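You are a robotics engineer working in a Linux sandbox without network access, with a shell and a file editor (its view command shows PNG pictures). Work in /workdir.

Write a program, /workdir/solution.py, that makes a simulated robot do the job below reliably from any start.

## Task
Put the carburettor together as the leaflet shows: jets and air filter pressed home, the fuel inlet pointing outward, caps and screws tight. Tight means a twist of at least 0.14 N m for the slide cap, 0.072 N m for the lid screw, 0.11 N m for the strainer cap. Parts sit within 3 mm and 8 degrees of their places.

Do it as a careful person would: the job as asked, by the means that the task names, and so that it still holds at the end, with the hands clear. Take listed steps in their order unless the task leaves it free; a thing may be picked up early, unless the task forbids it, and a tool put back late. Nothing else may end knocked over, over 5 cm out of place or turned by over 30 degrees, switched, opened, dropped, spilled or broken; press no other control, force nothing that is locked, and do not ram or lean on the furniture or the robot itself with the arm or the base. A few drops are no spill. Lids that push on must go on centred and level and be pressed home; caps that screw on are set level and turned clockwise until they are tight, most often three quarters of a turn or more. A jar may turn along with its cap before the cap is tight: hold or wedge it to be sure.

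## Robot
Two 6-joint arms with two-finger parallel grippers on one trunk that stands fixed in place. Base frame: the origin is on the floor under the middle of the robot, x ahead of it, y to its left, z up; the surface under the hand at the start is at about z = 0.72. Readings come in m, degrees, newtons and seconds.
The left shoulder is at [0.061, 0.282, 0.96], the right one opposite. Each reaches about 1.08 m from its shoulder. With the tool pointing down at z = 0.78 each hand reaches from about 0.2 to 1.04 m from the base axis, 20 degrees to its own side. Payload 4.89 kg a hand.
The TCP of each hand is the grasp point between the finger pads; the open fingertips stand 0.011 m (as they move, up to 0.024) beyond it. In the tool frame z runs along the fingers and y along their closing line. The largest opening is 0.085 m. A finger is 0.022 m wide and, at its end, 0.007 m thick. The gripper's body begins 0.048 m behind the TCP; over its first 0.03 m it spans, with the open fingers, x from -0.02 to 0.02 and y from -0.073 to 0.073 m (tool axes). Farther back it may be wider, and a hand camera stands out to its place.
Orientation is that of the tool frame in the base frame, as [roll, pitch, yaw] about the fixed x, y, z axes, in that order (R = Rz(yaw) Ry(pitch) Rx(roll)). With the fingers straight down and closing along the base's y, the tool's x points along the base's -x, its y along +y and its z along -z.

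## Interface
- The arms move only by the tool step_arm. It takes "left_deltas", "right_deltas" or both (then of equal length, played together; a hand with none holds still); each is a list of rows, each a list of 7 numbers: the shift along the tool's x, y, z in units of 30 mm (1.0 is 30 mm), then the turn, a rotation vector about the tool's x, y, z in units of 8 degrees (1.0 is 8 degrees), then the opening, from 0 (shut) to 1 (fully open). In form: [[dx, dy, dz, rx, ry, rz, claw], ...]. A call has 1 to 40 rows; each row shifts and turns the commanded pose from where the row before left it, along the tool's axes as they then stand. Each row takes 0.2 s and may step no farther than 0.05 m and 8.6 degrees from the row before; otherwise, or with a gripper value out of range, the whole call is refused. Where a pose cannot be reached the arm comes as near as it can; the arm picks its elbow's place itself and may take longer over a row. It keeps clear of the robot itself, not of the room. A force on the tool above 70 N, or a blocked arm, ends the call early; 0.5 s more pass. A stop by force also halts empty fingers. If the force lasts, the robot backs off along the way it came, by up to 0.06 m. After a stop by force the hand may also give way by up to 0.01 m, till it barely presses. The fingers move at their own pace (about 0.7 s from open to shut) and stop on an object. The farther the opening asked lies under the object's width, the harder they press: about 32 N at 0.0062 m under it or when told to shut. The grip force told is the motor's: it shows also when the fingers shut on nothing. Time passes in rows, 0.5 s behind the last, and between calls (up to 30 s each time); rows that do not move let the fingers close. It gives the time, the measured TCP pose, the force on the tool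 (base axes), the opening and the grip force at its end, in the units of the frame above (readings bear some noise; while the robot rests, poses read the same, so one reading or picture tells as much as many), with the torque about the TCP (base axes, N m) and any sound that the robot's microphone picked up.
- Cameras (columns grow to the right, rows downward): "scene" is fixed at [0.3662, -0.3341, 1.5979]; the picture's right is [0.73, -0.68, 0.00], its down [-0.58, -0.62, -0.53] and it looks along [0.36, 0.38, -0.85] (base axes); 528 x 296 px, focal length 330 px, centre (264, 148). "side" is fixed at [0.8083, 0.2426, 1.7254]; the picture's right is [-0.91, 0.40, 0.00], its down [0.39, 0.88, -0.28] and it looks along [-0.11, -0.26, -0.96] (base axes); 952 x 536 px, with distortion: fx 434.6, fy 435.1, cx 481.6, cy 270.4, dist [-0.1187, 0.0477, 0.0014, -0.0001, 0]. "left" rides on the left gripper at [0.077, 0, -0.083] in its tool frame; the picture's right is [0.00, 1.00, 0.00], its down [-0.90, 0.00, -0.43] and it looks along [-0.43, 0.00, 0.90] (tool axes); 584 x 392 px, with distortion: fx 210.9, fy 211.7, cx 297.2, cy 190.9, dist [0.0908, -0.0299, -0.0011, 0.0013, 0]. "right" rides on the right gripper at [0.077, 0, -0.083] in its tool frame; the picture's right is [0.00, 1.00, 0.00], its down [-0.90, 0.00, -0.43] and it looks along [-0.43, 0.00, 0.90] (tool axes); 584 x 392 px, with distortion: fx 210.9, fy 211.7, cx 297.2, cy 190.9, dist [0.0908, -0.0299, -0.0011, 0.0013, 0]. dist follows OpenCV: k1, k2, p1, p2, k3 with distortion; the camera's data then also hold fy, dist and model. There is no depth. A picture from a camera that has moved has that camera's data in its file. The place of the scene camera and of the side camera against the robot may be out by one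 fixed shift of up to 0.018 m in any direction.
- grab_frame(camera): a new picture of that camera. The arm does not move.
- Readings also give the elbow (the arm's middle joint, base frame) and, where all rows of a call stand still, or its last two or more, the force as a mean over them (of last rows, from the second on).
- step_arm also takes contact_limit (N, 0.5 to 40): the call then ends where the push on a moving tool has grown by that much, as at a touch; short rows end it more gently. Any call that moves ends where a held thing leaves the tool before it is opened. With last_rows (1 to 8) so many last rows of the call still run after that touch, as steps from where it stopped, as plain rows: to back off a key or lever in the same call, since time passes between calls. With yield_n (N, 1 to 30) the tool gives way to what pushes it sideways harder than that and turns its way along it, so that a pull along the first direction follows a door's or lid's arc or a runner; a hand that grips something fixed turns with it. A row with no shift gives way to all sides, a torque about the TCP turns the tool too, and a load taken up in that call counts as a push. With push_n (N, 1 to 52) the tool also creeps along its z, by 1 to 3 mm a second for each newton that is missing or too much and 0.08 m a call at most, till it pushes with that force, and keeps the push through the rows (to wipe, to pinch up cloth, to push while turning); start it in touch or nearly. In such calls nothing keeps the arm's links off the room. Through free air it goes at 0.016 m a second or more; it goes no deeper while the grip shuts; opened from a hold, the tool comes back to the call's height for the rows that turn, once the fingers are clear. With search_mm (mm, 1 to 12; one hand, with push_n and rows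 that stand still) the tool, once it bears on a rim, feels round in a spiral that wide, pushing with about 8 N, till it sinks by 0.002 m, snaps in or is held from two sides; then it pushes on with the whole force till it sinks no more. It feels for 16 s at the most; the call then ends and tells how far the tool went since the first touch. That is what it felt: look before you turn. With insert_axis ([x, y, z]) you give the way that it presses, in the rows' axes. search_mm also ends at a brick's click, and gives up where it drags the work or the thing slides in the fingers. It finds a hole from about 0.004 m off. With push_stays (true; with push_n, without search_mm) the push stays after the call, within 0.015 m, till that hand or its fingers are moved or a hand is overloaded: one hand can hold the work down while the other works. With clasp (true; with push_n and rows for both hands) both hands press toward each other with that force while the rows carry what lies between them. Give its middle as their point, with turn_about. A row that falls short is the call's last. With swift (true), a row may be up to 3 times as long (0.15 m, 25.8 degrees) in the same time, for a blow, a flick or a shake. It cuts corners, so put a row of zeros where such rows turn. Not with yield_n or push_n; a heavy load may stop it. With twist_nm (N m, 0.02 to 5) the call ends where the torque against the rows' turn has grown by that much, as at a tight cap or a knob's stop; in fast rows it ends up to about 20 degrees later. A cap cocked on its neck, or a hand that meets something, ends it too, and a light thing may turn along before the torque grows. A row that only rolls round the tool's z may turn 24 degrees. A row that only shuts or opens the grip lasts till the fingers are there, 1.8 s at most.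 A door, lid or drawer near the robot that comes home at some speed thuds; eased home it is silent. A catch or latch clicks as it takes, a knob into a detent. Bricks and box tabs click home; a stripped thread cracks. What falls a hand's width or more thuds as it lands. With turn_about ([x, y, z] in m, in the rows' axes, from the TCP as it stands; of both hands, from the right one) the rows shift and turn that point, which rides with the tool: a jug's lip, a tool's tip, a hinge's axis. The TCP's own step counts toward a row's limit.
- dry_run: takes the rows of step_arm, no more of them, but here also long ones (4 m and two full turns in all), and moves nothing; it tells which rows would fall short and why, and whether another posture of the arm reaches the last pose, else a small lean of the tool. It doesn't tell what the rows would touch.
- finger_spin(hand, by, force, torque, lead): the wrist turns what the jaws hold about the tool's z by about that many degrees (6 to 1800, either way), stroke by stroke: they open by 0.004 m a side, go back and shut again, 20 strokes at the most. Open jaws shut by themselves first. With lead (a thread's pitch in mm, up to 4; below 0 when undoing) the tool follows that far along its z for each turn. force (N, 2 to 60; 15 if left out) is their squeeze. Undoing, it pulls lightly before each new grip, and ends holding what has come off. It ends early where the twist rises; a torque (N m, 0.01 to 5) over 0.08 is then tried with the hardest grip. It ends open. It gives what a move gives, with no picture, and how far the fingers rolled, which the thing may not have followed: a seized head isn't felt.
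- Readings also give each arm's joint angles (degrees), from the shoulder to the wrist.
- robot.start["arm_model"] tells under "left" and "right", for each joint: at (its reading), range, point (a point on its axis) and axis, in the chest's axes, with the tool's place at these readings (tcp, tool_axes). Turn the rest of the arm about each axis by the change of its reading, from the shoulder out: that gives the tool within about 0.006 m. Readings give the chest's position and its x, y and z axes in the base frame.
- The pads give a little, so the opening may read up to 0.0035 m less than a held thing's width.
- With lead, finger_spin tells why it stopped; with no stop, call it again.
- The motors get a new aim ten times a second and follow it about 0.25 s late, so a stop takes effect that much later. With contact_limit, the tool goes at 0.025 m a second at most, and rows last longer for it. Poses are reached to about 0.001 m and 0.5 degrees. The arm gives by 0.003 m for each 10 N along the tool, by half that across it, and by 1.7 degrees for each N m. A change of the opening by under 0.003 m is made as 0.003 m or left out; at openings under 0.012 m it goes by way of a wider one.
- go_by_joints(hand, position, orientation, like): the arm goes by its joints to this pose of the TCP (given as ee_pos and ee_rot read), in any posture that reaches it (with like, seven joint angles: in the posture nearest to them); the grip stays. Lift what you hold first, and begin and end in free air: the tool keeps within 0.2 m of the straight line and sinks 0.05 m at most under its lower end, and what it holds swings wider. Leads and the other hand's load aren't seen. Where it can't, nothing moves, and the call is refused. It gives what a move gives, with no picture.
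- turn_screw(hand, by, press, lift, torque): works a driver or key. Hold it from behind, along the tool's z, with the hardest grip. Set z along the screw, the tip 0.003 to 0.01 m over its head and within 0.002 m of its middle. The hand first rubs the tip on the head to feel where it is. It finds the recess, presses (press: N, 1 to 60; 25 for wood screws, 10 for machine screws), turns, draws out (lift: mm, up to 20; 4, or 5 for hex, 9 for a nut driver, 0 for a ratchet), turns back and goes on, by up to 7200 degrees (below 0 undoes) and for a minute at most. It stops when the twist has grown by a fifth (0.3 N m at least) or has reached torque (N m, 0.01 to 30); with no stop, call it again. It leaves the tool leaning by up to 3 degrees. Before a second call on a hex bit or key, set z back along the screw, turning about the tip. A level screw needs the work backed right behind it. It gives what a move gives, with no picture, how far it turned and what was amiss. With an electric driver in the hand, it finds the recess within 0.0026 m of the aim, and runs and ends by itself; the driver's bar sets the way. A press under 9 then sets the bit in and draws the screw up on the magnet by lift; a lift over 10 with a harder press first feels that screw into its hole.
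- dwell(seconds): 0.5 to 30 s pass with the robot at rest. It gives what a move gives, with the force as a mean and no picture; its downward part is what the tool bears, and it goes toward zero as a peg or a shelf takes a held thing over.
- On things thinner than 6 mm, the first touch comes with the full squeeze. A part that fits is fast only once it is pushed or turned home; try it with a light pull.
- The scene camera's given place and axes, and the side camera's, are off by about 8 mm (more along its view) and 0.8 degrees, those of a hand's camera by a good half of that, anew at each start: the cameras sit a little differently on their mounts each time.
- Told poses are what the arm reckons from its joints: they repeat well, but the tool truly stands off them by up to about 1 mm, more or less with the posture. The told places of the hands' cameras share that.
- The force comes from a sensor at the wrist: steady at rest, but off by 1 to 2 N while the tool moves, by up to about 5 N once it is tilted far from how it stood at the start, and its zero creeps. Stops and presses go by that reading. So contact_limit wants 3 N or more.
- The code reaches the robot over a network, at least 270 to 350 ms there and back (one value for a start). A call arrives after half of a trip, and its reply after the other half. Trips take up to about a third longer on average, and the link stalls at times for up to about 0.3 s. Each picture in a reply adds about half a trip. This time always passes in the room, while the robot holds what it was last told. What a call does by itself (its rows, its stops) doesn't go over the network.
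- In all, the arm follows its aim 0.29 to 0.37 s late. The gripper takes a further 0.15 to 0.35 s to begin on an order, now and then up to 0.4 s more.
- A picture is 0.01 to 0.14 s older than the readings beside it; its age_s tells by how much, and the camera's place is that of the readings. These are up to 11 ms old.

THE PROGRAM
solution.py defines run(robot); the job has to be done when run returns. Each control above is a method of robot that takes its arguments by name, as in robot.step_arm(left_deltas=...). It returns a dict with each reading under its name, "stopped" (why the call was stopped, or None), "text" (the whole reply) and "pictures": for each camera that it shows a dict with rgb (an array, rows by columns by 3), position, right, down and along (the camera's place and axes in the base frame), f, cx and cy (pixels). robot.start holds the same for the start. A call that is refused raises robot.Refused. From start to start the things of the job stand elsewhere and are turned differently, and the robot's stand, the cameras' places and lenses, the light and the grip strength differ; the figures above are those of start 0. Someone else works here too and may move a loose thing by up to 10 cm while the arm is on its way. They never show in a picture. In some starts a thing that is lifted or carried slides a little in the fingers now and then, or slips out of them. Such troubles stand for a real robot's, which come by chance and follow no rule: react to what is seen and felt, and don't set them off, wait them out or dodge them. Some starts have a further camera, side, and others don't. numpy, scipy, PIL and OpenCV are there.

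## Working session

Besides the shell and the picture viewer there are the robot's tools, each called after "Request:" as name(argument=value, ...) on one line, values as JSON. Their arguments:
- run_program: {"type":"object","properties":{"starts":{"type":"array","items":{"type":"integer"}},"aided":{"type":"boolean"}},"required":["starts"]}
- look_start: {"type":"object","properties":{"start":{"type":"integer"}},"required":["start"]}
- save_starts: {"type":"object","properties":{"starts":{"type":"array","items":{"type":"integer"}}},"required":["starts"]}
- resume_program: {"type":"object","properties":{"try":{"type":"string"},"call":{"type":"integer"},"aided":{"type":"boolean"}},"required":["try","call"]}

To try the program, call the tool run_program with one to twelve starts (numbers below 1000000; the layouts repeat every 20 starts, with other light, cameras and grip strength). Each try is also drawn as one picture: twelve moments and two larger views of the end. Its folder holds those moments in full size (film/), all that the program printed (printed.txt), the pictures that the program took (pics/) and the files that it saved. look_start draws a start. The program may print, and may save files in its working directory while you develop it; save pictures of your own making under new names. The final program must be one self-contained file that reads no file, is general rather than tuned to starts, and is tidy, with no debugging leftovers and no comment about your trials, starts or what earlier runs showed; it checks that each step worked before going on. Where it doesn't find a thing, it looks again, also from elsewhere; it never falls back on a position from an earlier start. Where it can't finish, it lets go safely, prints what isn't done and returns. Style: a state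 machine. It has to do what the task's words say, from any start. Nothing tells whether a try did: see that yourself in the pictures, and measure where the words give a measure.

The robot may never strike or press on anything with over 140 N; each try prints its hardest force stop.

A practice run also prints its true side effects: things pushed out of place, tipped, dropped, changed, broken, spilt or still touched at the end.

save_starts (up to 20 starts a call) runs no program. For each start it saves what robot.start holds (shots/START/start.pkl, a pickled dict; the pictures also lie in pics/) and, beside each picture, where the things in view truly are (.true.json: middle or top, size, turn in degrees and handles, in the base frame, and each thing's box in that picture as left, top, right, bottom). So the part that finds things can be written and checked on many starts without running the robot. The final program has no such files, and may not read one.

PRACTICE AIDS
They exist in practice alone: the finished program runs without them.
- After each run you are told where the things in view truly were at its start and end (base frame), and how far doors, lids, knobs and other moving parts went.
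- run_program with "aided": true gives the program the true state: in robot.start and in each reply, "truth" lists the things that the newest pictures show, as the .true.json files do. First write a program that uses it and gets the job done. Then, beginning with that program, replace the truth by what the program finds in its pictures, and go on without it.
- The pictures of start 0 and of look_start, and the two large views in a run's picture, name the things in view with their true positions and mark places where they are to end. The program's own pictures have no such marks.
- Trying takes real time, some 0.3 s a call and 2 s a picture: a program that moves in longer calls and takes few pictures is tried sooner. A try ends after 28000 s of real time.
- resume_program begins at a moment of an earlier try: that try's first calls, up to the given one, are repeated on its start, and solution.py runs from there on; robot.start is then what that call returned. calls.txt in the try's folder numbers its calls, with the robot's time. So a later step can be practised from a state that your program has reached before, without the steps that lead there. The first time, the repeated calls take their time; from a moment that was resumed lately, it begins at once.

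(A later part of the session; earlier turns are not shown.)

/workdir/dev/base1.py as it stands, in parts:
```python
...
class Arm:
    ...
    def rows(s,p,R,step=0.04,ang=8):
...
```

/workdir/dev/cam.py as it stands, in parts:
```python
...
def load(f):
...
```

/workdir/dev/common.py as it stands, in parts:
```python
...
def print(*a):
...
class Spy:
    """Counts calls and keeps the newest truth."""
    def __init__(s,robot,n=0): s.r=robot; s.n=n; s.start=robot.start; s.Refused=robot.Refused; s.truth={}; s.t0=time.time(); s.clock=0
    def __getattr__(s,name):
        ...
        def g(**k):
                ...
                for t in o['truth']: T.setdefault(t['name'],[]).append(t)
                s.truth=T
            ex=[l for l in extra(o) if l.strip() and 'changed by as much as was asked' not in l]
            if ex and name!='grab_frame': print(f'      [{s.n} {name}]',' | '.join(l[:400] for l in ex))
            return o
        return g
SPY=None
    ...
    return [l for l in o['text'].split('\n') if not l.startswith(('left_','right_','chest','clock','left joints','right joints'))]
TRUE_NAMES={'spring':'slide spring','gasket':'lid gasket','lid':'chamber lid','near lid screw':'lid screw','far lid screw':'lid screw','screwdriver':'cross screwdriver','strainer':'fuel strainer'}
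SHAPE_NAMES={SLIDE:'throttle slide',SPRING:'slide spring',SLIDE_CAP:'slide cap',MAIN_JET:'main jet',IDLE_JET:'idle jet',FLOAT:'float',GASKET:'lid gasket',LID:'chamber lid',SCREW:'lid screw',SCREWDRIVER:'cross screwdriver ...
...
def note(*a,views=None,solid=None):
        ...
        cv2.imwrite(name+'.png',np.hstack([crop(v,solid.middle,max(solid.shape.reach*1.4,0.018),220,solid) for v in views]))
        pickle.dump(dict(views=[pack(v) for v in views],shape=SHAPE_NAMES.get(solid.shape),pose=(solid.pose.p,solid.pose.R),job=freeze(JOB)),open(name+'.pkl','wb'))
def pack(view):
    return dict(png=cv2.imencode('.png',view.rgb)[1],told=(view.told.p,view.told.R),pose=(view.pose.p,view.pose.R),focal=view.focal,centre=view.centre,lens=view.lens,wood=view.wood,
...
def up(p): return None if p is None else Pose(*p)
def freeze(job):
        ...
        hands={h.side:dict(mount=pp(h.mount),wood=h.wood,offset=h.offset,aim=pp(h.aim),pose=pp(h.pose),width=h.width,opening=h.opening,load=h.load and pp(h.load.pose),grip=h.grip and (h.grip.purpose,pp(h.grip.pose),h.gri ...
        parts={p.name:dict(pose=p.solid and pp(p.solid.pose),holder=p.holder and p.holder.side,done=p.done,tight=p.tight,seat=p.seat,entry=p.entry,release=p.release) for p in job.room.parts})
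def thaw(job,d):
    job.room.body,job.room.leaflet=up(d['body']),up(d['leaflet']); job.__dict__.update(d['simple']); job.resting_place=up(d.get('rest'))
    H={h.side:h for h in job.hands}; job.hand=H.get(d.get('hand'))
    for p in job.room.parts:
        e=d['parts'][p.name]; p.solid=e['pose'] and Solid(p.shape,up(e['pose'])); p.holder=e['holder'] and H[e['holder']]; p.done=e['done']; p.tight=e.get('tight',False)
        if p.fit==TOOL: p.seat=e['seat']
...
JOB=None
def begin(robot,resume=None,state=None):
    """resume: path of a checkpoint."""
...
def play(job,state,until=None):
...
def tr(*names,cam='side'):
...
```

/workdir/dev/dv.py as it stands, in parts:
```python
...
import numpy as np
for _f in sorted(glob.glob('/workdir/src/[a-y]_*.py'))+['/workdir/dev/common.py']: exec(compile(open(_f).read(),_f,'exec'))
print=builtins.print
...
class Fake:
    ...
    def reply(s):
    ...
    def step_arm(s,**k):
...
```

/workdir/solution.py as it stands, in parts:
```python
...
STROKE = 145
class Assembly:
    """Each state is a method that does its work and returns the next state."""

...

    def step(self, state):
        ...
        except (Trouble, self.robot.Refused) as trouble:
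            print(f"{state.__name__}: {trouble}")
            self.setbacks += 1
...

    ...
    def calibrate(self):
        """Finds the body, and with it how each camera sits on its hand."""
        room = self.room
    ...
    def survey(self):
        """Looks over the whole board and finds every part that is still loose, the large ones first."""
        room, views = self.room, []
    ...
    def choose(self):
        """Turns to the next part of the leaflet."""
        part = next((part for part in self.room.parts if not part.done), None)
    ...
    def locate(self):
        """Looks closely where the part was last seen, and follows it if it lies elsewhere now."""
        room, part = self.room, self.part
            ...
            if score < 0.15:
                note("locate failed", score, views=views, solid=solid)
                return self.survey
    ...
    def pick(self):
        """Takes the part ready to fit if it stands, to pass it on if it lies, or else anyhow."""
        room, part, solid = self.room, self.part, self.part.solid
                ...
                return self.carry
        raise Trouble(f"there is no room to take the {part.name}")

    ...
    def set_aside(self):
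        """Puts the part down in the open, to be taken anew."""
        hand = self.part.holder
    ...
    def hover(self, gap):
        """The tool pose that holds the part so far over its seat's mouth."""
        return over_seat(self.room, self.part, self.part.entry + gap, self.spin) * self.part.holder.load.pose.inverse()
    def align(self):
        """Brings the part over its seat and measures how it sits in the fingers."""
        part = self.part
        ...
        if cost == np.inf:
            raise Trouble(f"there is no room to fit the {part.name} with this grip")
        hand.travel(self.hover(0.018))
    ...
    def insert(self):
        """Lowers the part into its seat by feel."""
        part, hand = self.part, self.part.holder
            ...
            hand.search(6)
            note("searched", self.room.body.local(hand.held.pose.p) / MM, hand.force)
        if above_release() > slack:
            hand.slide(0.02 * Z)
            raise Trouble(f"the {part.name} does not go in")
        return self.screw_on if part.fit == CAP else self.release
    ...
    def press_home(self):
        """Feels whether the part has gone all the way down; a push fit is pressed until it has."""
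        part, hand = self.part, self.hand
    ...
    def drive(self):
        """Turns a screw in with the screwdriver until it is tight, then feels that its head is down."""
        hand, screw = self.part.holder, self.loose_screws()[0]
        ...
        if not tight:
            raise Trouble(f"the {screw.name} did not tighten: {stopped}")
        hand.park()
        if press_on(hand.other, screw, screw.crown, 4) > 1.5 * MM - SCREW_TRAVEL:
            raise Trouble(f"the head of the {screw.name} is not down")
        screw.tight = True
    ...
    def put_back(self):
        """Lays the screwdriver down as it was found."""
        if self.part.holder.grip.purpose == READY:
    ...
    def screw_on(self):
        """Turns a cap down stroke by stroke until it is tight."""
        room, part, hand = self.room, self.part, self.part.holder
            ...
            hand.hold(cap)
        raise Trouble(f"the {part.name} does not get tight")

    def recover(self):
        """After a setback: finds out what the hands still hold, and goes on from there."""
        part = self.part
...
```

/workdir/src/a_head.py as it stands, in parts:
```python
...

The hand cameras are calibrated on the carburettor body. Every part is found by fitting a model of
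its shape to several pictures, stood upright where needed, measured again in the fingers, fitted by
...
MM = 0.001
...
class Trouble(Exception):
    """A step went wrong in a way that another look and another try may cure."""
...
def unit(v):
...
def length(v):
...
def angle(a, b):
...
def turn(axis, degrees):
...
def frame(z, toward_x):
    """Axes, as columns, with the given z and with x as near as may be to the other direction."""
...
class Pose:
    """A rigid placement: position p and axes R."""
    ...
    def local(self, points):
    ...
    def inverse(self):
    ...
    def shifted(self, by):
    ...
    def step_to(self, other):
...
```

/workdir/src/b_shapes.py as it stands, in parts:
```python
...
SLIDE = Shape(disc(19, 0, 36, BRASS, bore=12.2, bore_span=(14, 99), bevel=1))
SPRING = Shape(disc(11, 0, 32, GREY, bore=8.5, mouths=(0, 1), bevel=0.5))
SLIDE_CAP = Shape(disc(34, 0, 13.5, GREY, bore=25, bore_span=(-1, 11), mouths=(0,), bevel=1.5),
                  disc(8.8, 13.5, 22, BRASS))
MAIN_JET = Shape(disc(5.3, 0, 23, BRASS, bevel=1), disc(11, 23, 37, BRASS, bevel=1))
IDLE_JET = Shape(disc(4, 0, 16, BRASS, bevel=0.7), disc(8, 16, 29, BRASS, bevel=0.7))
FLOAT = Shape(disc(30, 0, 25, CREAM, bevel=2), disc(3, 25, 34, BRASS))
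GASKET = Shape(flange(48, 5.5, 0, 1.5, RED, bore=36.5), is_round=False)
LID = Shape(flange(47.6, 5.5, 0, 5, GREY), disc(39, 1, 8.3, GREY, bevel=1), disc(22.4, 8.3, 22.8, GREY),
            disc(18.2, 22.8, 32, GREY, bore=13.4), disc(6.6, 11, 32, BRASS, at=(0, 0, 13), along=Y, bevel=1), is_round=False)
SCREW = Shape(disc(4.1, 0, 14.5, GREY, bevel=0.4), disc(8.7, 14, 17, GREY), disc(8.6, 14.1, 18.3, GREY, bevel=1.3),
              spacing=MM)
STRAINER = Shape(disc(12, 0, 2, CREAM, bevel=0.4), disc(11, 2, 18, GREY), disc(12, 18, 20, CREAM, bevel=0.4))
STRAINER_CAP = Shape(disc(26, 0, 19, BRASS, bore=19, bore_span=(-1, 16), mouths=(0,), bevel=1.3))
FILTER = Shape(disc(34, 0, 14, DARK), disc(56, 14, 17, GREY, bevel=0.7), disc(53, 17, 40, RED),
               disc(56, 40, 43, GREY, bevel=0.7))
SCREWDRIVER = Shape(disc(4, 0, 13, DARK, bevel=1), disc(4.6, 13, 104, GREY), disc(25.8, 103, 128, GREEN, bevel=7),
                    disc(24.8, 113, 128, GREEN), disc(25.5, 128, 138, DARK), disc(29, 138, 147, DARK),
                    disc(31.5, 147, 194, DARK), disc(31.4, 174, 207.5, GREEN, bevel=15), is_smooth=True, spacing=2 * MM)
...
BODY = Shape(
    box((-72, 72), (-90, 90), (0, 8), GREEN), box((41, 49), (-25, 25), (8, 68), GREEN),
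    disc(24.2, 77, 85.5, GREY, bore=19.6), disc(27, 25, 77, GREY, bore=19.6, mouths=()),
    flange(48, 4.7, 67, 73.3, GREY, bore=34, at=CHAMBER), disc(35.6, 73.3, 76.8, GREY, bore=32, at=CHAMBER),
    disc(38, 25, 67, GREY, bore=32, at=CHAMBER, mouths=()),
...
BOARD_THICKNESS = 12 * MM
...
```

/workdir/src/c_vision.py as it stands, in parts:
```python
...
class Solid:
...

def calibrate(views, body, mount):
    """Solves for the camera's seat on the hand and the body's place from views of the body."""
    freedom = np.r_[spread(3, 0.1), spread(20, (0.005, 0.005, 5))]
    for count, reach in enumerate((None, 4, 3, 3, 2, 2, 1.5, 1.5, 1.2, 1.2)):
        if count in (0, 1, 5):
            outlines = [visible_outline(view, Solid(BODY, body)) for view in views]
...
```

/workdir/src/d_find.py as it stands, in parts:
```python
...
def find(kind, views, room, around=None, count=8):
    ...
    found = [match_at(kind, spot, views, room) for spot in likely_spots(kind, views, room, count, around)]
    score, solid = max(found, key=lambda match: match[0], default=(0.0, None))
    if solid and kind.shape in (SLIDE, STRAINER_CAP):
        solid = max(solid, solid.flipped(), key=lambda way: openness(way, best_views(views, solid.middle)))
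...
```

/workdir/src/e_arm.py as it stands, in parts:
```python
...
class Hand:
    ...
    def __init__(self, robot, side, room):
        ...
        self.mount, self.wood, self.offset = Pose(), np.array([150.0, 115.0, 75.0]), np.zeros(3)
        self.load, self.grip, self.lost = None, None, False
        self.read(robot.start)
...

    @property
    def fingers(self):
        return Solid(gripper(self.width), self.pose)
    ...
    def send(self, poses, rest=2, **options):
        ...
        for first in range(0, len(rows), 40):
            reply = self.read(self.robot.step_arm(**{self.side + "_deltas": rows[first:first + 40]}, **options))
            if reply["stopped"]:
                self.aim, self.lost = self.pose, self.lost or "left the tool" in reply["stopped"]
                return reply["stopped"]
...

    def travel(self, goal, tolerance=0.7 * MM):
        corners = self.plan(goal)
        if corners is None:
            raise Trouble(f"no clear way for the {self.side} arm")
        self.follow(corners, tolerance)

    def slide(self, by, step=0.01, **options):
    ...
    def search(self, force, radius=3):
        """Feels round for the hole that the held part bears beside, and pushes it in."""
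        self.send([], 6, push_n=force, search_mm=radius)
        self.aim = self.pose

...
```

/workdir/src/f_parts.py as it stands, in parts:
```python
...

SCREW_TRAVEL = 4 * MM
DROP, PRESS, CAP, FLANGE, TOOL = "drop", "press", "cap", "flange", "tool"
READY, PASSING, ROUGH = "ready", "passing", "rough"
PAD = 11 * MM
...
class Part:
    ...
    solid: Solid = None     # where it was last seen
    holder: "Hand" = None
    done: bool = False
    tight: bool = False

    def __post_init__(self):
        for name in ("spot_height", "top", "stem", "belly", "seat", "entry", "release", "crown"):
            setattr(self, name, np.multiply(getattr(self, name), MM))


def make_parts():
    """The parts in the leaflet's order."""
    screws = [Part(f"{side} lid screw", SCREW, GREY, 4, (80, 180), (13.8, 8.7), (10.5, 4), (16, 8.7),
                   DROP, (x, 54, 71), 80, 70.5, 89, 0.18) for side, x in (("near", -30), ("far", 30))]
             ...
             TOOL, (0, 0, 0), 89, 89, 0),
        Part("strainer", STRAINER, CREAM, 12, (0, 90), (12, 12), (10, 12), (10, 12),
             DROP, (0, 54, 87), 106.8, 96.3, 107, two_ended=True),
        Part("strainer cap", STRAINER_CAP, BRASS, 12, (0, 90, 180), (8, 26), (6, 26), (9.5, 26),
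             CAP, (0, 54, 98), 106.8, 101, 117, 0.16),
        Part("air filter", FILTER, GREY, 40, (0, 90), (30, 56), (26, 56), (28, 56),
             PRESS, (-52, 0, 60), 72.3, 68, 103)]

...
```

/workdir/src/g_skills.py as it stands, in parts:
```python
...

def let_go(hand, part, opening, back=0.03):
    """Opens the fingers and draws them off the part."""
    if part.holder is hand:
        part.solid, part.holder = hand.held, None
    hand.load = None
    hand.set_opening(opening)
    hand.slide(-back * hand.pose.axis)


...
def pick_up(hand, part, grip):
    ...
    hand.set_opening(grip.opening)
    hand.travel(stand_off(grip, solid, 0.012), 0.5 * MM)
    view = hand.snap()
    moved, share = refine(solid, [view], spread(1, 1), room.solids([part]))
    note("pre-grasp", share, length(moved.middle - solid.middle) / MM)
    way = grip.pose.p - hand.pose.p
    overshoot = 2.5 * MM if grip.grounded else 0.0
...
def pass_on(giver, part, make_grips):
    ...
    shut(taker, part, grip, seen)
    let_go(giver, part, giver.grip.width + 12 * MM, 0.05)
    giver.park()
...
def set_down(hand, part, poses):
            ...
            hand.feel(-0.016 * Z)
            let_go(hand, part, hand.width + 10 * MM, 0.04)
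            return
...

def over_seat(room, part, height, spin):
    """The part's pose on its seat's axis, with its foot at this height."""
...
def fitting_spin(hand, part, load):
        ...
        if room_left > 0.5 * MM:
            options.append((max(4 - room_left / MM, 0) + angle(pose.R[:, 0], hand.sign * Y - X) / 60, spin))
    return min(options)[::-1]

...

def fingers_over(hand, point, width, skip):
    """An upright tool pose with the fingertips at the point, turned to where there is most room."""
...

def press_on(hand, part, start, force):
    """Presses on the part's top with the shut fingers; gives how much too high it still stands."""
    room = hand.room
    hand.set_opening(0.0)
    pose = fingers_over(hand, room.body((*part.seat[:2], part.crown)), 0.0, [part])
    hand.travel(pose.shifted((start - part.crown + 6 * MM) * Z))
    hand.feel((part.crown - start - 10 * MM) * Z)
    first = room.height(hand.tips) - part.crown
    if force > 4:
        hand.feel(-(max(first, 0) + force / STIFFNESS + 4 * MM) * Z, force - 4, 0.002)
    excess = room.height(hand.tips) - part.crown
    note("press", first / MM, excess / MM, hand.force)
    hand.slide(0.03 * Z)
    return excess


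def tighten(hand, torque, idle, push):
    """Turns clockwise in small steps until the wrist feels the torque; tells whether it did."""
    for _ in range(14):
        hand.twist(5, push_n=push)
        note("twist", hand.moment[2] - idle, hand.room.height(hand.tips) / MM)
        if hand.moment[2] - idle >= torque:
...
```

View /workdir/tmp/a.png

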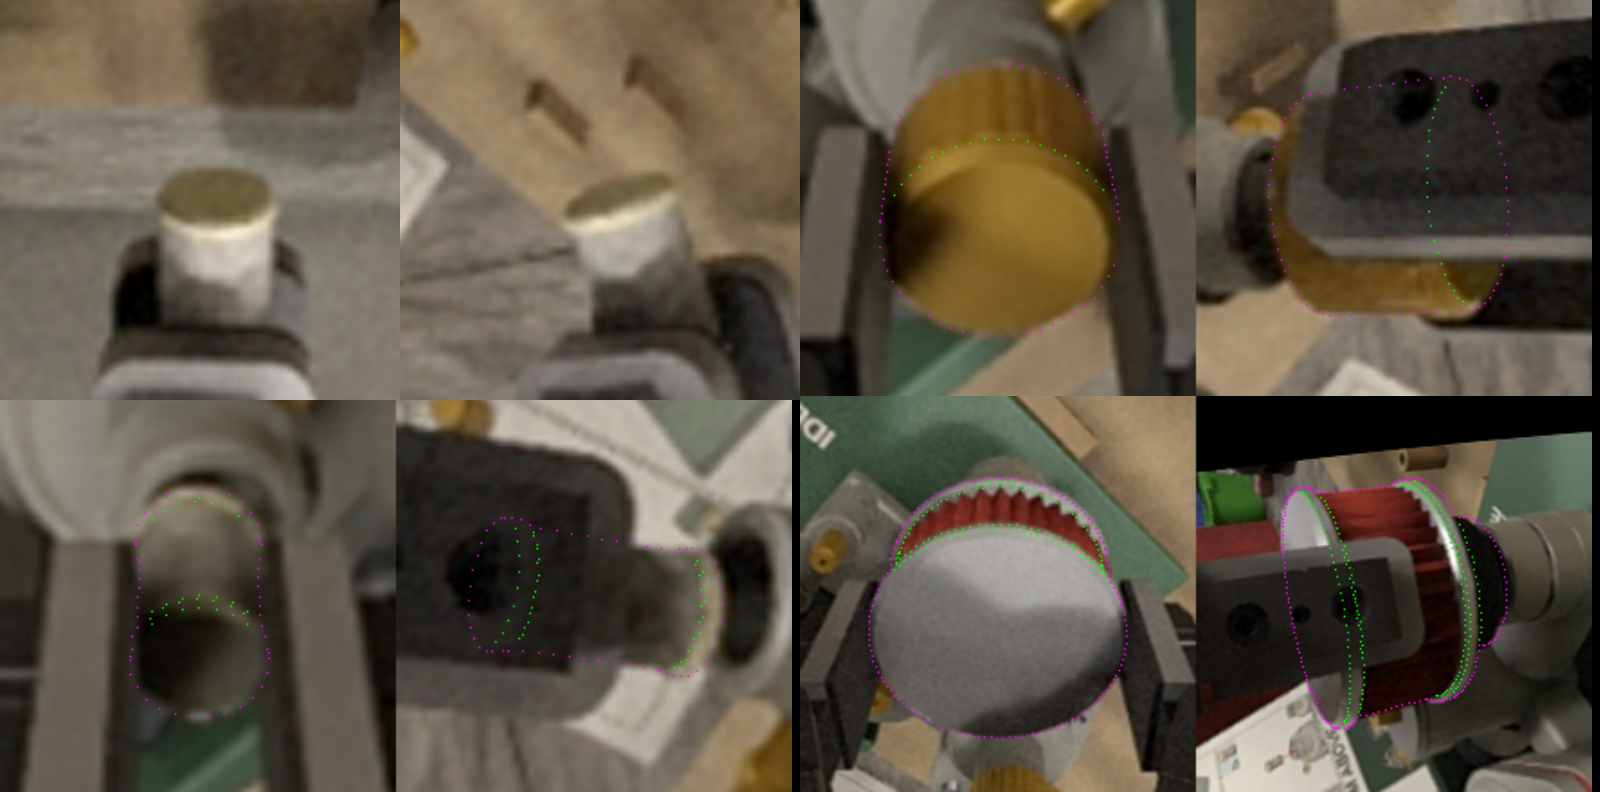

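```bash
cd /workdir
python3 - <<'E'
import pickle
d=pickle.load(open('/workdir/shots/7/start.pkl','rb'))
print({k:v for k,v in d['arm_model']['left'].items() if k in('range','at')})
print(d['text'][:1500] if 'text' in d else d.keys())
E
cat dev/fitshape.py; python3 tmp/lay.py | head -40 | cut -c1-250
```

```text
{'at': [3.26, 12.57, 0.0, 99.42, 111.98, 89.95, 3.27], 'range': [[-170.0, 170.0], [-95.0, 112.0], [0.0, 0.0], [2.0, 164.0], [-66.0, 273.0], [-170.0, 170.0], [-175.0, 175.0]]}
clock: 0.0
left_ee_pos: [0.6074, 0.2543, 0.9861]
left_ee_rot: [-179.9, 0.0, 180.0]
left_wrist_force: [0.0, 0.0, 0.0]
left_moment: [0.0, 0.0, 0.0]
left_gripper_width: 0.0851
left_grasp_force: 0.2
left_joint angles: [3.3, 12.6, 0.0, 99.4, 112.0, 89.9, 3.3]
left_elbow: [0.1521, 0.4077, 1.3751]
right_ee_pos: [0.5353, -0.1661, 1.0848]
right_ee_rot: [180.0, 0.0, -180.0]
right_wrist_force: [0.0, 0.0, 0.0]
right_moment: [0.0, 0.0, 0.0]
right_gripper_width: 0.0851
right_grasp_force: 0.1
right_joint angles: [13.7, 4.6, 0.0, 93.7, 98.3, 90.0, 13.7]
right_elbow: [0.0909, -0.4051, 1.384]
chest position: [-0.0, -0.0, 0.9599]
chest axes: [[1.0, 0.0, 0.0], [0.0, 1.0, 0.0], [0.0, 0.0, 1.0]]
# coordinate search over shape parameters; sets=[(views,pose,screens)]
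def edge_score(solid,views,screens):
    tot=n=0
    for v in views:
        o=visible_outline(v,solid,screens); px,ac=v.across(solid.pose(o.points),o.normals@solid.pose.R.T)
        c=contrast(sample(v.soft,px+0.6*ac,cv2.INTER_CUBIC),sample(v.soft,px-0.6*ac,cv2.INTER_CUBIC))
        tot+=np.sum(c/(c+0.15)); n+=len(c)
    return tot,n
def fit_shape(make,P,sets,free,steps=(0.6,0.3),freedom=None):
    freedom=spread(1,1) if freedom is None else freedom
    def total(P,poses):
        sh=make(**P); r=[edge_score(Solid(sh,p),v,s) for (v,_,s),p in zip(sets,poses)]
        return sum(a for a,b in r)-0.25*sum(b for a,b in r)
    poses=[p for _,p,_ in sets]
    for st in steps:
        sh=make(**P); fits=[refine(Solid(sh,p),v,freedom,s,(2,1.5,1.2,1.2)) for (v,_,s),p in zip(sets,poses)]; poses=[f[0].pose for f in fits]
        best=total(P,poses); print('share',[round(f[1],2) for f in fits],round(best,1),flush=True)
        for k in free:
            for d in (st,-st):
                moved=False
                while True:
                    Q=dict(P); Q[k]=round(P[k]+d,2); t=total(Q,poses)
                    if t>best: P,best,moved=Q,t,True
                    else: break
                if moved: break
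        print(P,round(best,1),flush=True)
    return P,poses
0 [0.74 0.05] slide:45,-216 spring:117,-166 cap:105,-249 main:77,-116 idle:30,-137 float:104,36 lid:40,299 scr:-51,-134/-68,199 strainer:-94,-23 scap:23,357 filter:-22,-333
1 [0.69 0.15] slide:101,-64 spring:25,-185 cap:-108,-94 main:31,-214 idle:104,-170 float:110,-11 lid:34,321 scr:13,406T/-97,57 strainer:-53,269 scap:-35,380 filter:-21,-301
2 [0.74 0.05] slide:37,-129 spring:94,21 cap:-43,-209 main:109,-196 idle:121,-83 float:3,164 lid:99,333 scr:-101,120/-19,280 strainer:-49,214 scap:18,432t180T filter:13,-333
3 [0.69 0.15] slide:82,-187 spring:99,-25 cap:53,-364 main:103,-145 idle:143,-71T float:105,165 lid:48,379 scr:-26,318/126,306t128T strainer:97,296 scap:-108,220 filter:-21,-339
4 [0.69 0.05] slide:102,87 spring:-6,-163 cap:135,-254t26T main:112,-111 idle:51,-133 float:89,154 lid:137,318t22T scr:-65,184/-106,180 strainer:51,307 scap:-43,385 filter:33,-331
5 [0.64 0.15] slide:33,-161 spring:100,-119 cap:98,-253 main:92,-57 idle:95,15 float:-24,219 lid:40,299 scr:-70,115/25,370 strainer:119,296 scap:-92,221 filter:5,-342
6 [0.64 0.05] slide:104,-78 spring:98,-145 cap:-50,-323 main:20,-183 idle:106,-116 float:41,161 lid:-83,152 scr:-99,260/-89,66 strainer:-105,-22 scap:50,324 filter:30,-364
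7 [0.64 0.1 ] slide:111,-134 spring:99,-52 cap:86,-285 main:-21,-186 idle:112,-204 float:29,138 lid:-28,366 scr:61,351/57,373 strainer:81,305 scap:-80,150 filter:0,-313
8 [0.69 0.1 ] slide:44,-121 spring:106,-107 cap:91,-286 main:30,-173 idle:10,-140 float:14,138 lid:30,400t22T scr:-105,-4/-66,252 strainer:-105,173 scap:106,355 filter:14,-275
9 [0.69 0.05] slide:92,-218 spring:93,23 cap:14,-259 main:-3,-114 idle:91,-5 float:93,-136 lid:104,311 scr:67,386/-1,267 strainer:-56,348 scap:-1,356 filter:17,-345
10 [0.64 0.15] slide:119,27 spring:136,-25t67T cap:34,-275 main:32,-192 idle:104,-78 float:-7,134 lid:53,370 scr:-74,202/-37,341 strainer:-24,414t90T scap:-69,240 filter:5,-349
11 [0.69 0.05] slide:-28,-156 spring:82,-119 cap:97,-283 main:130,105T idle:112,-191 float:29,161 lid:38,345 scr:-71,-167/-13,287 strainer:-109,116 scap:101,295 filter:-10,-317
12 [0.74 0.05] slide:111,-165 spring:21,-167 cap:-55,-211 main:21,-216 idle:105,-113 float:2,155 lid:30,318 scr:133,284T/-54,309 strainer:-94,-7 scap:-45,370 filter:-13,-303
13 [0.69 0.05] slide:107,-102 spring:-26,-129 cap:105,-290 main:115,-152 idle:93,-200 float:30,169 lid:-14,380 scr:18,295/145,299T strainer:-84,109 scap:89,336 filter:-9,-345
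14 [0.74 0.1 ] slide:100,-107 spring:26,-191 cap:133,-261t29T main:39,-148 idle:-15,-157 float:102,150 lid:72,363 scr:55,303/80,278 strainer:15,305 scap:-71,181 filter:-28,-348
15 [0.64 0.05] slide:37,-139 spring:-25,-113 cap:118,-258 main:6,-178 idle:112,-188 float:49,124 lid:60,371 scr:-110,107/133,337T strainer:-67,137 scap:60,285 filter:10,-350
16 [0.74 0.05] slide:24,-120 spring:118,-66 cap:53,-367 main:98,76 idle:25,-206 float:9,128 lid:77,345 scr:-84,116/-69,261 strainer:-3,382 scap:-56,321 filter:-41,-364
17 [0.74 0.05] slide:103,-192 spring:109,-131 cap:48,-328 main:-19,-115 idle:-22,117 float:32,140 lid:88,302 scr:-94,197/77,367 strainer:44,405t90T scap:-29,432t180T filter:-47,-302
18 [0.69 0.1 ] slide:103,84 spring:87,-209 cap:138,-316T main:-26,-164 idle:107,-105 float:-13,164 lid:35,322 scr:75,387/-46,362 strainer:-57,297 scap:-108,110 filter:31,-362
19 [0.74 0.05] slide:77,-141 spring:136,-206t90T cap:100,-294 main:38,-132 idle:-28,-152 float:113,-64 lid:140,313t14T scr:-105,179/-105,104 strainer:-95,-63 scap:-55,324 filter:-9,-245
```

```bash
cd /workdir && python3 - <<'E'
def sub(p,*pairs):
    s=open(p).read()
    for a,b in pairs:
        assert s.count(a)==1,(p,a,s.count(a))
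        s=s.replace(a,b)
    open(p,'w').write(s)
sub('src/f_parts.py',
('DROP, (0, 54, 87), 106.8, 96.3, 107, two_ended=True)','DROP, (0, 54, 94), 106.8, 96, 114, two_ended=True)'),
('(0, 90), (12, 12), (10, 12), (10, 12),','(0, 90), (13, 12), (10, 12), (10, 12),'),
('CAP, (0, 54, 98), 106.8, 101, 117, 0.16)','CAP, (0, 54, 99.4), 106.8, 102.4, 118.4, 0.16)'),
('PRESS, (-52, 0, 60), 72.3, 68, 103)]','PRESS, (-52, 0, 61.5), 72.3, 65, 104.5)]'),
('''    holder: "Hand" = None
    done: bool = False
    tight: bool = False
''','''    holder: "Hand" = None
    placed: bool = False    # let go of on its seat, but not yet checked
    done: bool = False
    tight: bool = False
    false_leads: list = field(default_factory=list)     # places where it was sought in vain
'''),
('SCREW_TRAVEL = 4 * MM\n','SCREW_TRAVEL = 4 * MM\nSTROKE = 145\n'))
sub('src/e_arm.py',
('''        self.send([], 6, push_n=force, search_mm=radius)
''','''        self.send([], 6, push_n=force, search_mm=radius, insert_axis=[float(v) for v in -self.aim.R[2]])
'''),
('''            reply = self.read(self.robot.step_arm(**{self.side + "_deltas": rows[first:first + 40]}, **options))
''','''            reply = self.read(self.robot.step_arm(**{self.side + "_deltas": rows[first:first + 40]}, **options))
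            self.snapped = self.snapped or "heard: snap" in reply["text"]
'''),
('self.load, self.grip, self.lost = None, None, False','self.load, self.grip, self.lost, self.snapped = None, None, False, False'),
('''    def travel(self, goal, tolerance=0.7 * MM):
        corners = self.plan(goal)
        if corners is None:
            raise Trouble(f"no clear way for the {self.side} arm")
        self.follow(corners, tolerance)
''','''    def travel(self, goal, tolerance=0.7 * MM, approach=0.0):
        """Goes to the goal by a clear way; if it can, the last stretch runs along the fingers."""
        corners = self.plan(goal.shifted(-approach * goal.axis)) or self.plan(goal)
        if corners is None:
            raise Trouble(f"no clear way for the {self.side} arm")
        self.follow(corners + [goal], tolerance)
'''))
sub('src/g_skills.py',
('''def let_go(hand, part, opening, back=0.03):
    """Opens the fingers and draws them off the part."""
    if part.holder is hand:
        part.solid, part.holder = hand.held, None
    hand.load = None
    hand.set_opening(opening)
    hand.slide(-back * hand.pose.axis)
''','''def let_go(hand, part, slack):
    """Opens the fingers by the slack and draws them well off the part."""
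    if part.holder is hand:
        part.solid, part.holder = hand.held, None
    depth, hand.load = finger_reach(0) - hand.load.skin[:, 2].min(), None
    hand.set_opening(max(hand.grip.width, hand.width - MM) + slack)
    hand.slide(-(depth + 0.02) * hand.pose.axis)
'''),
('''    hand.travel(stand_off(grip, solid, 0.012), 0.5 * MM)
    view = hand.snap()
    moved, share = refine(solid, [view], spread(1, 1), room.solids([part]))
    note("pre-grasp", share, length(moved.middle - solid.middle) / MM)
''','''    hand.travel(stand_off(grip, solid, 0.012), 0.5 * MM, 0.04)
    view = hand.snap()
    seen, share = refine(solid, [view], spread(1, 1), room.solids([part]))
    note("pre-grasp", share, length(seen.middle - solid.middle) / MM, views=[view], solid=seen)
    if (share < 0.4 or length(seen.middle - solid.middle) > 3 * MM) and not part.doubts(solid.middle):
        hand.slide(-0.04 * hand.pose.axis)
        raise Trouble(f"the {part.name} is no longer where it was")
'''),
('    let_go(giver, part, giver.grip.width + 12 * MM, 0.05)','    let_go(giver, part, 12 * MM)'),
('            let_go(hand, part, hand.width + 10 * MM, 0.04)','            let_go(hand, part, 10 * MM)'),
('''            options.append((max(4 - room_left / MM, 0) + angle(pose.R[:, 0], hand.sign * Y - X) / 60, spin))
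''','''            awkward = abs(hand.roll(pose) - STROKE) if part.fit == CAP else angle(pose.R[:, 0], hand.sign * Y - X)
            options.append((max(4 - room_left / MM, 0) + awkward / 60, spin))
'''),
('''def press_on(hand, part, start, force):
    """Presses on the part's top with the shut fingers; gives how much too high it still stands."""
    room = hand.room
    hand.set_opening(0.0)
    pose = fingers_over(hand, room.body((*part.seat[:2], part.crown)), 0.0, [part])
    hand.travel(pose.shifted((start - part.crown + 6 * MM) * Z))
    hand.feel((part.crown - start - 10 * MM) * Z)
    first = room.height(hand.tips) - part.crown
    if force > 4:
        hand.feel(-(max(first, 0) + force / STIFFNESS + 4 * MM) * Z, force - 4, 0.002)
    excess = room.height(hand.tips) - part.crown
    note("press", first / MM, excess / MM, hand.force)
    hand.slide(0.03 * Z)
    return excess
''','''def touch(hand, point, skip=(), force=0.0, above=0.014):
    """Comes down on a point with the shut fingers, and presses if asked; gives how far over it they stop."""
    hand.set_opening(0.0)
    hand.travel(fingers_over(hand, point, 0.0, skip).shifted(above * Z), approach=0.02)
    hand.feel(-(above + 6 * MM) * Z)
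    first = hand.tips[2] - point[2]
    if force and abs(first) < 6 * MM:
        hand.feel(-(max(first, 0) + force / STIFFNESS + 4 * MM) * Z, force, 0.002)
    excess = hand.tips[2] - point[2]
    note("touch", first / MM, excess / MM, hand.force)
    hand.slide(0.03 * Z)
    return excess


def press_on(hand, part, force=0.0):
    """How much too high the part's top stands after a touch or a press."""
    return touch(hand, hand.room.body((*part.seat[:2], part.crown)), [part], force, max(part.entry - part.seat[2], 0.014))
'''),
('''    for _ in range(14):
        hand.twist(5, push_n=push)
''','''    for _ in range(min(14, int(hand.roll(hand.aim) + 170) // 5)):
        hand.twist(5, push_n=push)
'''))
sub('src/f_parts.py',
('''            setattr(self, name, np.multiply(getattr(self, name), MM))
''','''            setattr(self, name, np.multiply(getattr(self, name), MM))

    def doubts(self, point):
        """How often it was sought in vain at this point."""
        return sum(length(point - lead) < 0.012 for lead in self.false_leads)
'''))
sub('src/d_find.py',
('''    score, solid = max(found, key=lambda match: match[0], default=(0.0, None))
''','''    score, solid = max((match for match in found if match[1]), default=(0.0, None),
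                       key=lambda match: match[0] * 0.7 ** kind.doubts(match[1].middle))
'''))
E
cat > src/h_machine.py <<'E'


# ------------------------------------------------------------------------------- the state machine

CALIBRATION_VIEWS = [(0, 11, 0.14), (0, -35, 0.16), (45, -35, 0.16), (90, -35, 0.16), (90, 11, 0.14),
                     (45, 11, 0.14), (-45, 11, 0.14), (-90, 11, 0.14), (-90, -15, 0.15), (-45, -30, 0.16)]
TOWER_RIM = np.array([-6, 0, 85.5]) * MM
SEARCH_ORDER = [SCREWDRIVER, FILTER, LID, GASKET, SLIDE_CAP, FLOAT, STRAINER_CAP, SLIDE, MAIN_JET, SPRING, STRAINER,
                IDLE_JET, SCREW]
GOOD_MATCH = 0.15
MOST_SETBACKS = 4


class Assembly:
    """Each state is a method that does its work and returns the next state."""

    def __init__(self, robot):
        self.robot, self.room = robot, Room(make_parts())
        self.hands = right, left = Hand(robot, "right", self.room), Hand(robot, "left", self.room)
        right.other, left.other = left, right
        self.part = self.hand = self.resting_place = None
        self.calibrated = False
        self.setbacks = self.fumbles = self.spin = 0

    def step(self, state):
        try:
            return state()
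        except (Trouble, self.robot.Refused) as trouble:
            print(f"{state.__name__}: {trouble}")
            self.setbacks += 1
            return None if state == self.finish else self.recover

    def by_nearness(self, point):
        return sorted(self.hands, key=lambda hand: -hand.sign * self.room.body.local(point)[1] + (hand.sign > 0) * 0.02)

    def loose_screws(self):
        return [part for part in self.room.parts if part.shape is SCREW and not part.tight]

    def hover(self, gap):
        """The tool pose that holds the part so far over its seat's mouth."""
        return over_seat(self.room, self.part, self.part.entry + gap, self.spin) * self.part.holder.load.pose.inverse()

    # Getting to know the room

    def calibrate(self):
        """Finds the body, and with it how each camera sits on its hand."""
        room = self.room
        if room.body is None:
            sightings = (find_plate(hand.view(self.robot.start["pictures"][hand.side]), 0.72 + BOARD_THICKNESS)
                         for hand in self.hands)
            room.body = max(sightings, key=lambda sighting: sighting[0])[1]
        room.leaflet = room.body * Pose((0.14, 0.047, -BOARD_THICKNESS), turn(Y, LEAFLET_LEAN))
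        for hand in self.hands:
            hand.other.park()
            hand.set_opening(FULL_OPENING)
            views = []
            for yaw, tilt, distance in CALIBRATION_VIEWS:
                axes = turn(Z, -hand.sign * yaw) @ turn(Y, tilt) @ down(0)
                views.append(hand.look([Pose(room.body(0.075 * Z) - axes @ (distance * unit((-0.2, 0, 1)) + CAMERA), axes)]))
            views = [view for view in views if view]
            hand.wood = wood_colour(views, room.body)
            for view in views:
                view.balance(hand.wood)
            mount, body, share = calibrate(views, room.body, hand.mount)
            note("calibrated", len(views), share, body.p, Pose().step_to(mount))
            if share < 0.3:
                room.body = max((find_plate(view, room.body.p[2]) for view in views), key=lambda sighting: sighting[0])[1]
                raise Trouble("the carburettor body does not show where it was expected")
            error = touch(hand, body(TOWER_RIM)) * Z
            hand.mount, body, share = calibrate(views, body.shifted(error), mount, height_known=True)
            note("calibrated", len(views), share, body.p, Pose().step_to(hand.mount))
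            if hand is self.hands[0]:
                room.body = body
            else:
                hand.shift_frame(room.body.p - body.p)
        self.calibrated = True
        return self.survey

    def survey(self):
        """Looks over the whole board and finds every part that is still loose, the large ones first."""
        room, views = self.room, []
        for hand in reversed(self.hands):
            hand.other.park()
            hand.set_opening(FULL_OPENING)
            for k, y in enumerate(np.arange(0.03, 0.5, 0.065)):
                ways = [turn(Z, -hand.sign * yaw) @ turn(Y, tilt) @ down(0)
                        for yaw, tilt in ((90, 8), (90, 0), (60, 0), (90, -10), (45, -15))]
                x = 0.07 if (k + self.setbacks) % 2 else -0.09
                views.append(hand.look(Pose(room.body((x, hand.sign * (y - back), 0.2)) - axes @ CAMERA, axes)
                                       for back in (0, 0.03, 0.06, 0.1) for axes in ways))
        views = [view for view in views if view]
        room.leaflet = find_leaflet(views, room.body * Pose((0.16, 0.047, -BOARD_THICKNESS), turn(Y, LEAFLET_LEAN)))
        dump("survey", views)
        loose = [part for part in room.parts if not part.done]
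        views = [view.without(room.solids(loose)) for view in views]
        for part in sorted(loose, key=lambda part: SEARCH_ORDER.index(part.shape)):
            score, part.solid = find(part, views, room)
            if part.solid:
                note("survey", part.name, score, room.body.local(part.solid.middle) / MM, solid=part.solid)
                views = [view.without([part.solid]) for view in views]
        return self.choose

    # Fetching a part

    def choose(self):
        """Turns to the next part of the leaflet."""
        part = next((part for part in self.room.parts if not part.done), None)
        if part is not self.part:
            self.part, self.setbacks = part, 0
        return self.locate if part else self.finish

    def locate(self):
        """Looks closely where the part was last seen, and follows it if it lies elsewhere now."""
        room, part = self.room, self.part
        for _ in range(3 if part.solid else 0):
            hand, expected = self.by_nearness(part.solid.middle)[0], part.solid.middle
            hand.other.park()
            views = look_around(hand, part.solid, [part])
            screens = room.solids([part])
            masked = [view.without(screens) for view in views]
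            score, solid = find(part, masked, room, (expected, 0.015 + part.shape.reach / 2), 2)
            if score < GOOD_MATCH or part.doubts(expected):
                part.false_leads += [expected] * int(score < GOOD_MATCH)
                score, solid = find(part, masked, room, (expected, 0.14))
            if score < GOOD_MATCH:
                note("locate failed", score, views=views, solid=solid)
                break
            part.solid, share = sharpen(solid, views, room, screens)
            if part.fit == TOOL:
                part.solid.pose.R = frame(part.solid.pose.axis, Z)
            note("locate", len(views), score, share, length(solid.middle - expected) / MM, views=views, solid=part.solid)
            if length(solid.middle - expected) < 0.03:
                return self.pick
        part.solid = None
        raise Trouble(f"the {part.name} is not to be seen")

    def pick(self):
        """Takes the part ready to fit if it stands, to pass it on if it lies, or else anyhow."""
        room, part, solid = self.room, self.part, self.part.solid
        tilt = angle(solid.pose.axis, Z)
        if part.fit == TOOL and not self.loose_screws() and length(solid.skin - self.resting_place(part.shape.skin)).max() < 0.025:
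            part.done = True
            return self.choose
        for rough, hand in itertools.product((False, True), self.by_nearness(solid.middle)):
            if rough:
                grips = rough_grips(part, solid, room)
            elif tilt < 35:
                grips = list(ready_grips(part, solid))
                for grip in grips if not part.shape.is_round else ():
                    grip.cost += fitting_spin(hand, part, grip.pose.inverse() * solid.pose)[1]
            else:
                grips = foot_grips(part, solid) if tilt > 140 else stem_grips(part, solid, room)
            hand.other.park()
            grip = best_grip(hand, part, grips)
            if grip:
                note("grip", hand.side, grip.purpose, grip.opening / MM, grip.cost, angle(grip.pose.axis, -Z), grip.grounded)
                if part.fit == TOOL and not self.resting_place:
                    self.resting_place = solid.pose
                try:
                    pick_up(hand, part, grip)
                except Trouble:
                    part.false_leads.append(solid.middle)
                    raise
                self.fumbles = 0
                return self.carry
        part.false_leads.append(solid.middle)
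        raise Trouble(f"there is no room to take the {part.name}")

    def carry(self):
        """Decides what to do with the part in the hand; after two fumbles it is taken anew."""
        part = self.part
        if part.fit == TOOL and (self.fumbles > 1 or not self.loose_screws()):
            return self.put_back
        if self.fumbles > 1 or part.holder.grip.purpose == ROUGH:
            return self.set_aside
        return self.align if part.holder.grip.purpose == READY else self.hand_over

    def set_aside(self):
        """Puts the part down in the open, to be taken anew."""
        put_down(self.part)
        return self.locate

    def hand_over(self):
        """Passes the part to the other hand, which takes it by its top."""
        pass_on(self.part.holder, self.part, ready_grips)
        return self.align

    # Fitting it

    def align(self):
        """Brings the part over its seat and measures how it sits in the fingers."""
        part = self.part
        self.hand = hand = part.holder
        hand.other.park()
        if part.fit == TOOL:
            part.seat = self.loose_screws()[0].seat
        for _ in range(3):
            self.spin, cost = fitting_spin(hand, part, hand.load.pose)
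            if cost == np.inf:
                raise Trouble(f"there is no room to fit the {part.name} with this grip")
            hand.travel(self.hover(0.018))
            if hand.feel(-0.012 * Z):
                hand.slide(0.006 * Z)
            expected = hand.held
            measure_held(hand, part)
            if angle(expected.pose.axis, hand.held.pose.axis) < 6 and length(expected.middle - hand.held.middle) < 6 * MM:
                break
        hand.other.park()
        return self.drive if part.fit == TOOL else self.insert

    def insert(self):
        """Lowers the part into its seat by feel."""
        part, hand = self.part, self.part.holder

        def above_release():
            return self.room.height(hand.held.pose.p) - part.release

        slack = 0.5 * (part.entry - part.release) if part.fit != FLANGE else 3 * MM
        hand.follow([self.hover(2 * MM)], 0.25 * MM)
        touched = hand.feel(-(above_release() + 1.5 * MM) * Z)
        note("lowered", touched, self.room.body.local(hand.held.pose.p) / MM, hand.force)
        if part.shape is LID or touched and part.shape is not GASKET:
            hand.search(6)
            note("searched", self.room.body.local(hand.held.pose.p) / MM, hand.force)
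        if hand.lost or above_release() > slack:
            hand.slide(0.02 * Z)
            raise Trouble(f"the {part.name} does not go in")
        return self.screw_on if part.fit == CAP else self.release

    def screw_on(self):
        """Turns a cap down stroke by stroke until it is tight."""
        room, part, hand = self.room, self.part, self.part.holder
        axis = over_seat(room, part, 0, 0)
        for _ in range(7):
            idle, start = hand.moment[2], hand.aim
            stopped = hand.send([axis * Pose(R=turn(Z, -degrees)) * axis.inverse() * start
                                 for degrees in np.linspace(0, hand.roll(start) + STROKE, 41)[1:]],
                                0, push_n=4, twist_nm=0.6 * part.torque)
            note("stroke", bool(stopped), room.body.local(hand.held.pose.p) / MM, hand.force, hand.moment[2] - idle)
            if stopped and tighten(hand, part.torque, idle, 4):
                return self.release
            cap = Solid(part.shape, over_seat(room, part, room.height(hand.held.pose.p), 0))
            hand.set_opening(hand.grip.width + 8 * MM)
            hand.twist(hand.roll(hand.aim) - STROKE)
            hand.follow([tips_at(cap.pose(part.top[0] * Z), frame(-cap.pose.axis, hand.pose.R[:, 0]), hand.grip.width)])
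            hand.set_opening(0.0)
            hand.hold(cap)
        let_go(hand, part, 8 * MM)
        raise Trouble(f"the {part.name} does not get tight")

    def release(self):
        """Lets go of the part on its seat."""
        part = self.part
        let_go(part.holder, part, 5 * MM)
        part.solid, part.placed = Solid(part.shape, over_seat(self.room, part, part.seat[2], self.spin)), True
        return self.press_home

    def press_home(self):
        """Feels whether the part has gone all the way down; a push fit is pressed until it has."""
        part, hand, excess = self.part, self.hand, 0.0
        hand.snapped = False
        for force in {PRESS: (34, 40), FLANGE: (0, 10) if part.shape is LID else ()}.get(part.fit, (0, 6)):
            excess = press_on(hand, part, force)
            if excess < (0.5 * MM if part.fit == PRESS and not hand.snapped else 1.3 * MM):
                break
        tr(TRUE_NAMES.get(part.name, part.name))
        if excess > 1.3 * MM:
            part.solid, part.placed = Solid(part.shape, part.solid.pose.shifted(excess * Z)), False
            return self.retake
        if excess < -3.5 * MM:
            part.placed = False
            raise Trouble(f"the {part.name} is not on its seat")
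        part.done = part.fit != FLANGE
        return self.choose if part.done else self.inspect

    def inspect(self):
        """Looks whether the holes of the gasket or the lid lie over those of the chamber."""
        part = self.part
        seen, share = look_on_body(self.hand, part)
        off = length((seen.skin - part.solid.skin)[:, :2]).max()
        note("off", off / MM, part.solid.pose.step_to(seen.pose))
        part.done = True
        return self.choose

    def retake(self):
        """Takes hold of a part that has stuck on its way down, to fit it anew."""
        print(f"the {self.part.name} stands too high")
        self.setbacks += 1
        seen, share = look_on_body(self.hand, self.part)
        if share < 0.35 or self.setbacks > MOST_SETBACKS:
            raise Trouble(f"the {self.part.name} cannot be made out on the carburettor")
        self.part.solid = seen
        return self.pick

    def drive(self):
        """Turns a screw in with the screwdriver until it is tight, then feels that its head is down."""
        hand, screw = self.part.holder, self.loose_screws()[0]
        hand.follow([self.hover(5 * MM)], 0.25 * MM)
        idle, stopped, tight = hand.moment[2], None, False
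        for _ in range(6):
            stopped = hand.read(self.robot.turn_screw(hand=hand.side, by=3600, press=10, lift=4, torque=0.12))["stopped"]
            hand.aim = hand.pose
            tight = "twist" in (stopped or "") and tighten(hand, screw.torque, idle, 8)
            if tight or "twist" not in (stopped or "twist"):
                break
        if tight:
            hand.twist(-3, push_n=8)
        hand.slide(0.03 * Z)
        tr("lid screw")
        if not tight:
            raise Trouble(f"the {screw.name} did not tighten: {stopped}")
        hand.park()
        if press_on(hand.other, screw) > 1.5 * MM - SCREW_TRAVEL:
            raise Trouble(f"the head of the {screw.name} is not down")
        screw.tight, self.setbacks, self.fumbles = True, 0, 0
        return self.carry

    def put_back(self):
        """Lays the screwdriver down as it was found."""
        if self.part.holder.grip.purpose == READY:
            pass_on(self.part.holder, self.part, return_grips)
        hand = self.part.holder
        hand.other.park()
        set_down(hand, self.part, [self.resting_place * hand.load.pose.inverse()])
        return self.locate

    # Setbacks and the end

    def recover(self):
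        """After a setback: finds out what the hands still hold, and goes on from there."""
        part = self.part
        for hand in self.hands:
            hand.read(self.robot.dwell(seconds=0.5))
            hand.aim = hand.pose
            if hand.load and (hand.lost or hand.width < hand.grip.width - 4 * MM):
                if part.holder is hand:
                    part.solid, part.holder = fallen(hand.held, self.room), None
                hand.load = None
        if self.setbacks > MOST_SETBACKS:
            return self.finish
        if not self.calibrated:
            return self.calibrate
        if not part or not part.solid:
            return self.survey
        self.fumbles += 1
        return self.carry if part.holder else self.press_home if part.placed else self.locate

    def finish(self):
        """Tells what is left undone, puts down whatever is still held and takes the hands clear."""
        undone = [part.name for part in self.room.parts if not part.done]
        print(f"Not done: {', '.join(undone)}." if undone else "The carburettor is together.")
        if self.part and self.part.holder:
            put_down(self.part)
        for hand in self.hands:
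            hand.park()
        return None


def run(robot):
    job = Assembly(robot)
    state = job.calibrate
    while state:
        state = job.step(state)
E
python3 - <<'E'
def sub(p,*pairs):
    s=open(p).read()
    for a,b in pairs:
        assert s.count(a)==1,(p,a,s.count(a))
        s=s.replace(a,b)
    open(p,'w').write(s)
sub('/workdir/src/c_vision.py',
('def calibrate(views, body, mount):','def calibrate(views, body, mount, height_known=False):'),
('''    freedom = np.r_[spread(3, 0.1), spread(20, (0.005, 0.005, 5))]
    for count, reach in enumerate((None, 4, 3, 3, 2, 2, 1.5, 1.5, 1.2, 1.2)):
''','''    freedom = np.r_[spread(3, 0.1), spread((20, 20, 1e-4 if height_known else 20), (0.005, 0.005, 5))]
    for count, reach in enumerate((2, 1.5, 1.2, 1.2) if height_known else (None, 4, 3, 3, 2, 2, 1.5, 1.5, 1.2, 1.2)):
'''))
sub('/workdir/src/e_arm.py',
('''    @property
    def fingers(self):''','''    def shift_frame(self, by):
        self.offset, self.aim, self.pose = self.offset + by, self.aim.shifted(by), self.pose.shifted(by)

    @property
    def fingers(self):'''))
sub('/workdir/src/g_skills.py',
('''def over_seat(room''','''def put_down(part):
    """Sets the part down on a free spot of the board, as it is held."""
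    hand = part.holder
    hand.other.park()
    set_down(hand, part, (Pose(spot - axes @ hand.load.middle, axes) for spot in free_spots(hand.room, part)[:12]
                          for axes in (turn(Z, yaw) @ hand.pose.R for yaw in (0, 45, -45, 90, -90, 180))))


def over_seat(room'''),
('''def fingers_over(''','''def look_on_body(hand, part):
    """Measures a part that sits on the carburettor; gives its place and the share of its edges that showed."""
    room = hand.room
    screens = room.solids([part])
    views = [register(view, room.body, [part.solid] + [s for s in screens if s.shape is not BODY])
             for view in look_around(hand, part.solid, [part])]
    seen, share = refine(part.solid, views, spread(1, 2), screens, (4, 3, 2, 2, 1.5, 1.2))
    note("seated", len(views), share, views=views, solid=seen)
    return seen, share


def fingers_over('''))
sub('/workdir/dev/common.py',
('def pack(view):','''def dump(tag,views):
    pickle.dump(dict(views=[pack(v) for v in views],job=freeze(JOB),truth=SPY.alltruth),open(f'n{SPY.n:04d}_{tag}.pkl','wb'))
def pack(view):'''),
("s.truth={}; s.t0","s.truth={}; s.alltruth={}; s.t0"),
("                s.truth=T\n","""                s.truth=T
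                for k,v in T.items():
                    old=[t for t in s.alltruth.get(k,[]) if k=='lid screw' and len(v)==1 and length(np.subtract(t['centre'],v[0]['centre']))>0.003][-1:]
                    s.alltruth[k]=old+v
"""),
("job=freeze(JOB)),open(name+'.pkl','wb'))","job=freeze(JOB),truth=SPY.alltruth),open(name+'.pkl','wb'))"),
("done=p.done,tight=p.tight,","done=p.done,tight=p.tight,placed=p.placed,leads=p.false_leads,"),
("p.tight=e.get('tight',False)","p.tight=e.get('tight',False); p.placed=e.get('placed',False); p.false_leads=e.get('leads',[])"),
("job.room.body,job.room.leaflet=up(d['body']),up(d['leaflet']); job.__dict__","job.room.body,job.room.leaflet=up(d['body']),up(d['leaflet']); job.calibrated=True; job.__dict__"))
E
cat > dev/full.py <<'E'
def run(robot):
    play(*begin(robot))
E
cat > dev/surv.py <<'E'
def run(robot):
    play(*begin(robot),until=lambda j,n: n=='choose')
E
dev/mk.sh dev/surv.py
```

```text
(no output)
```

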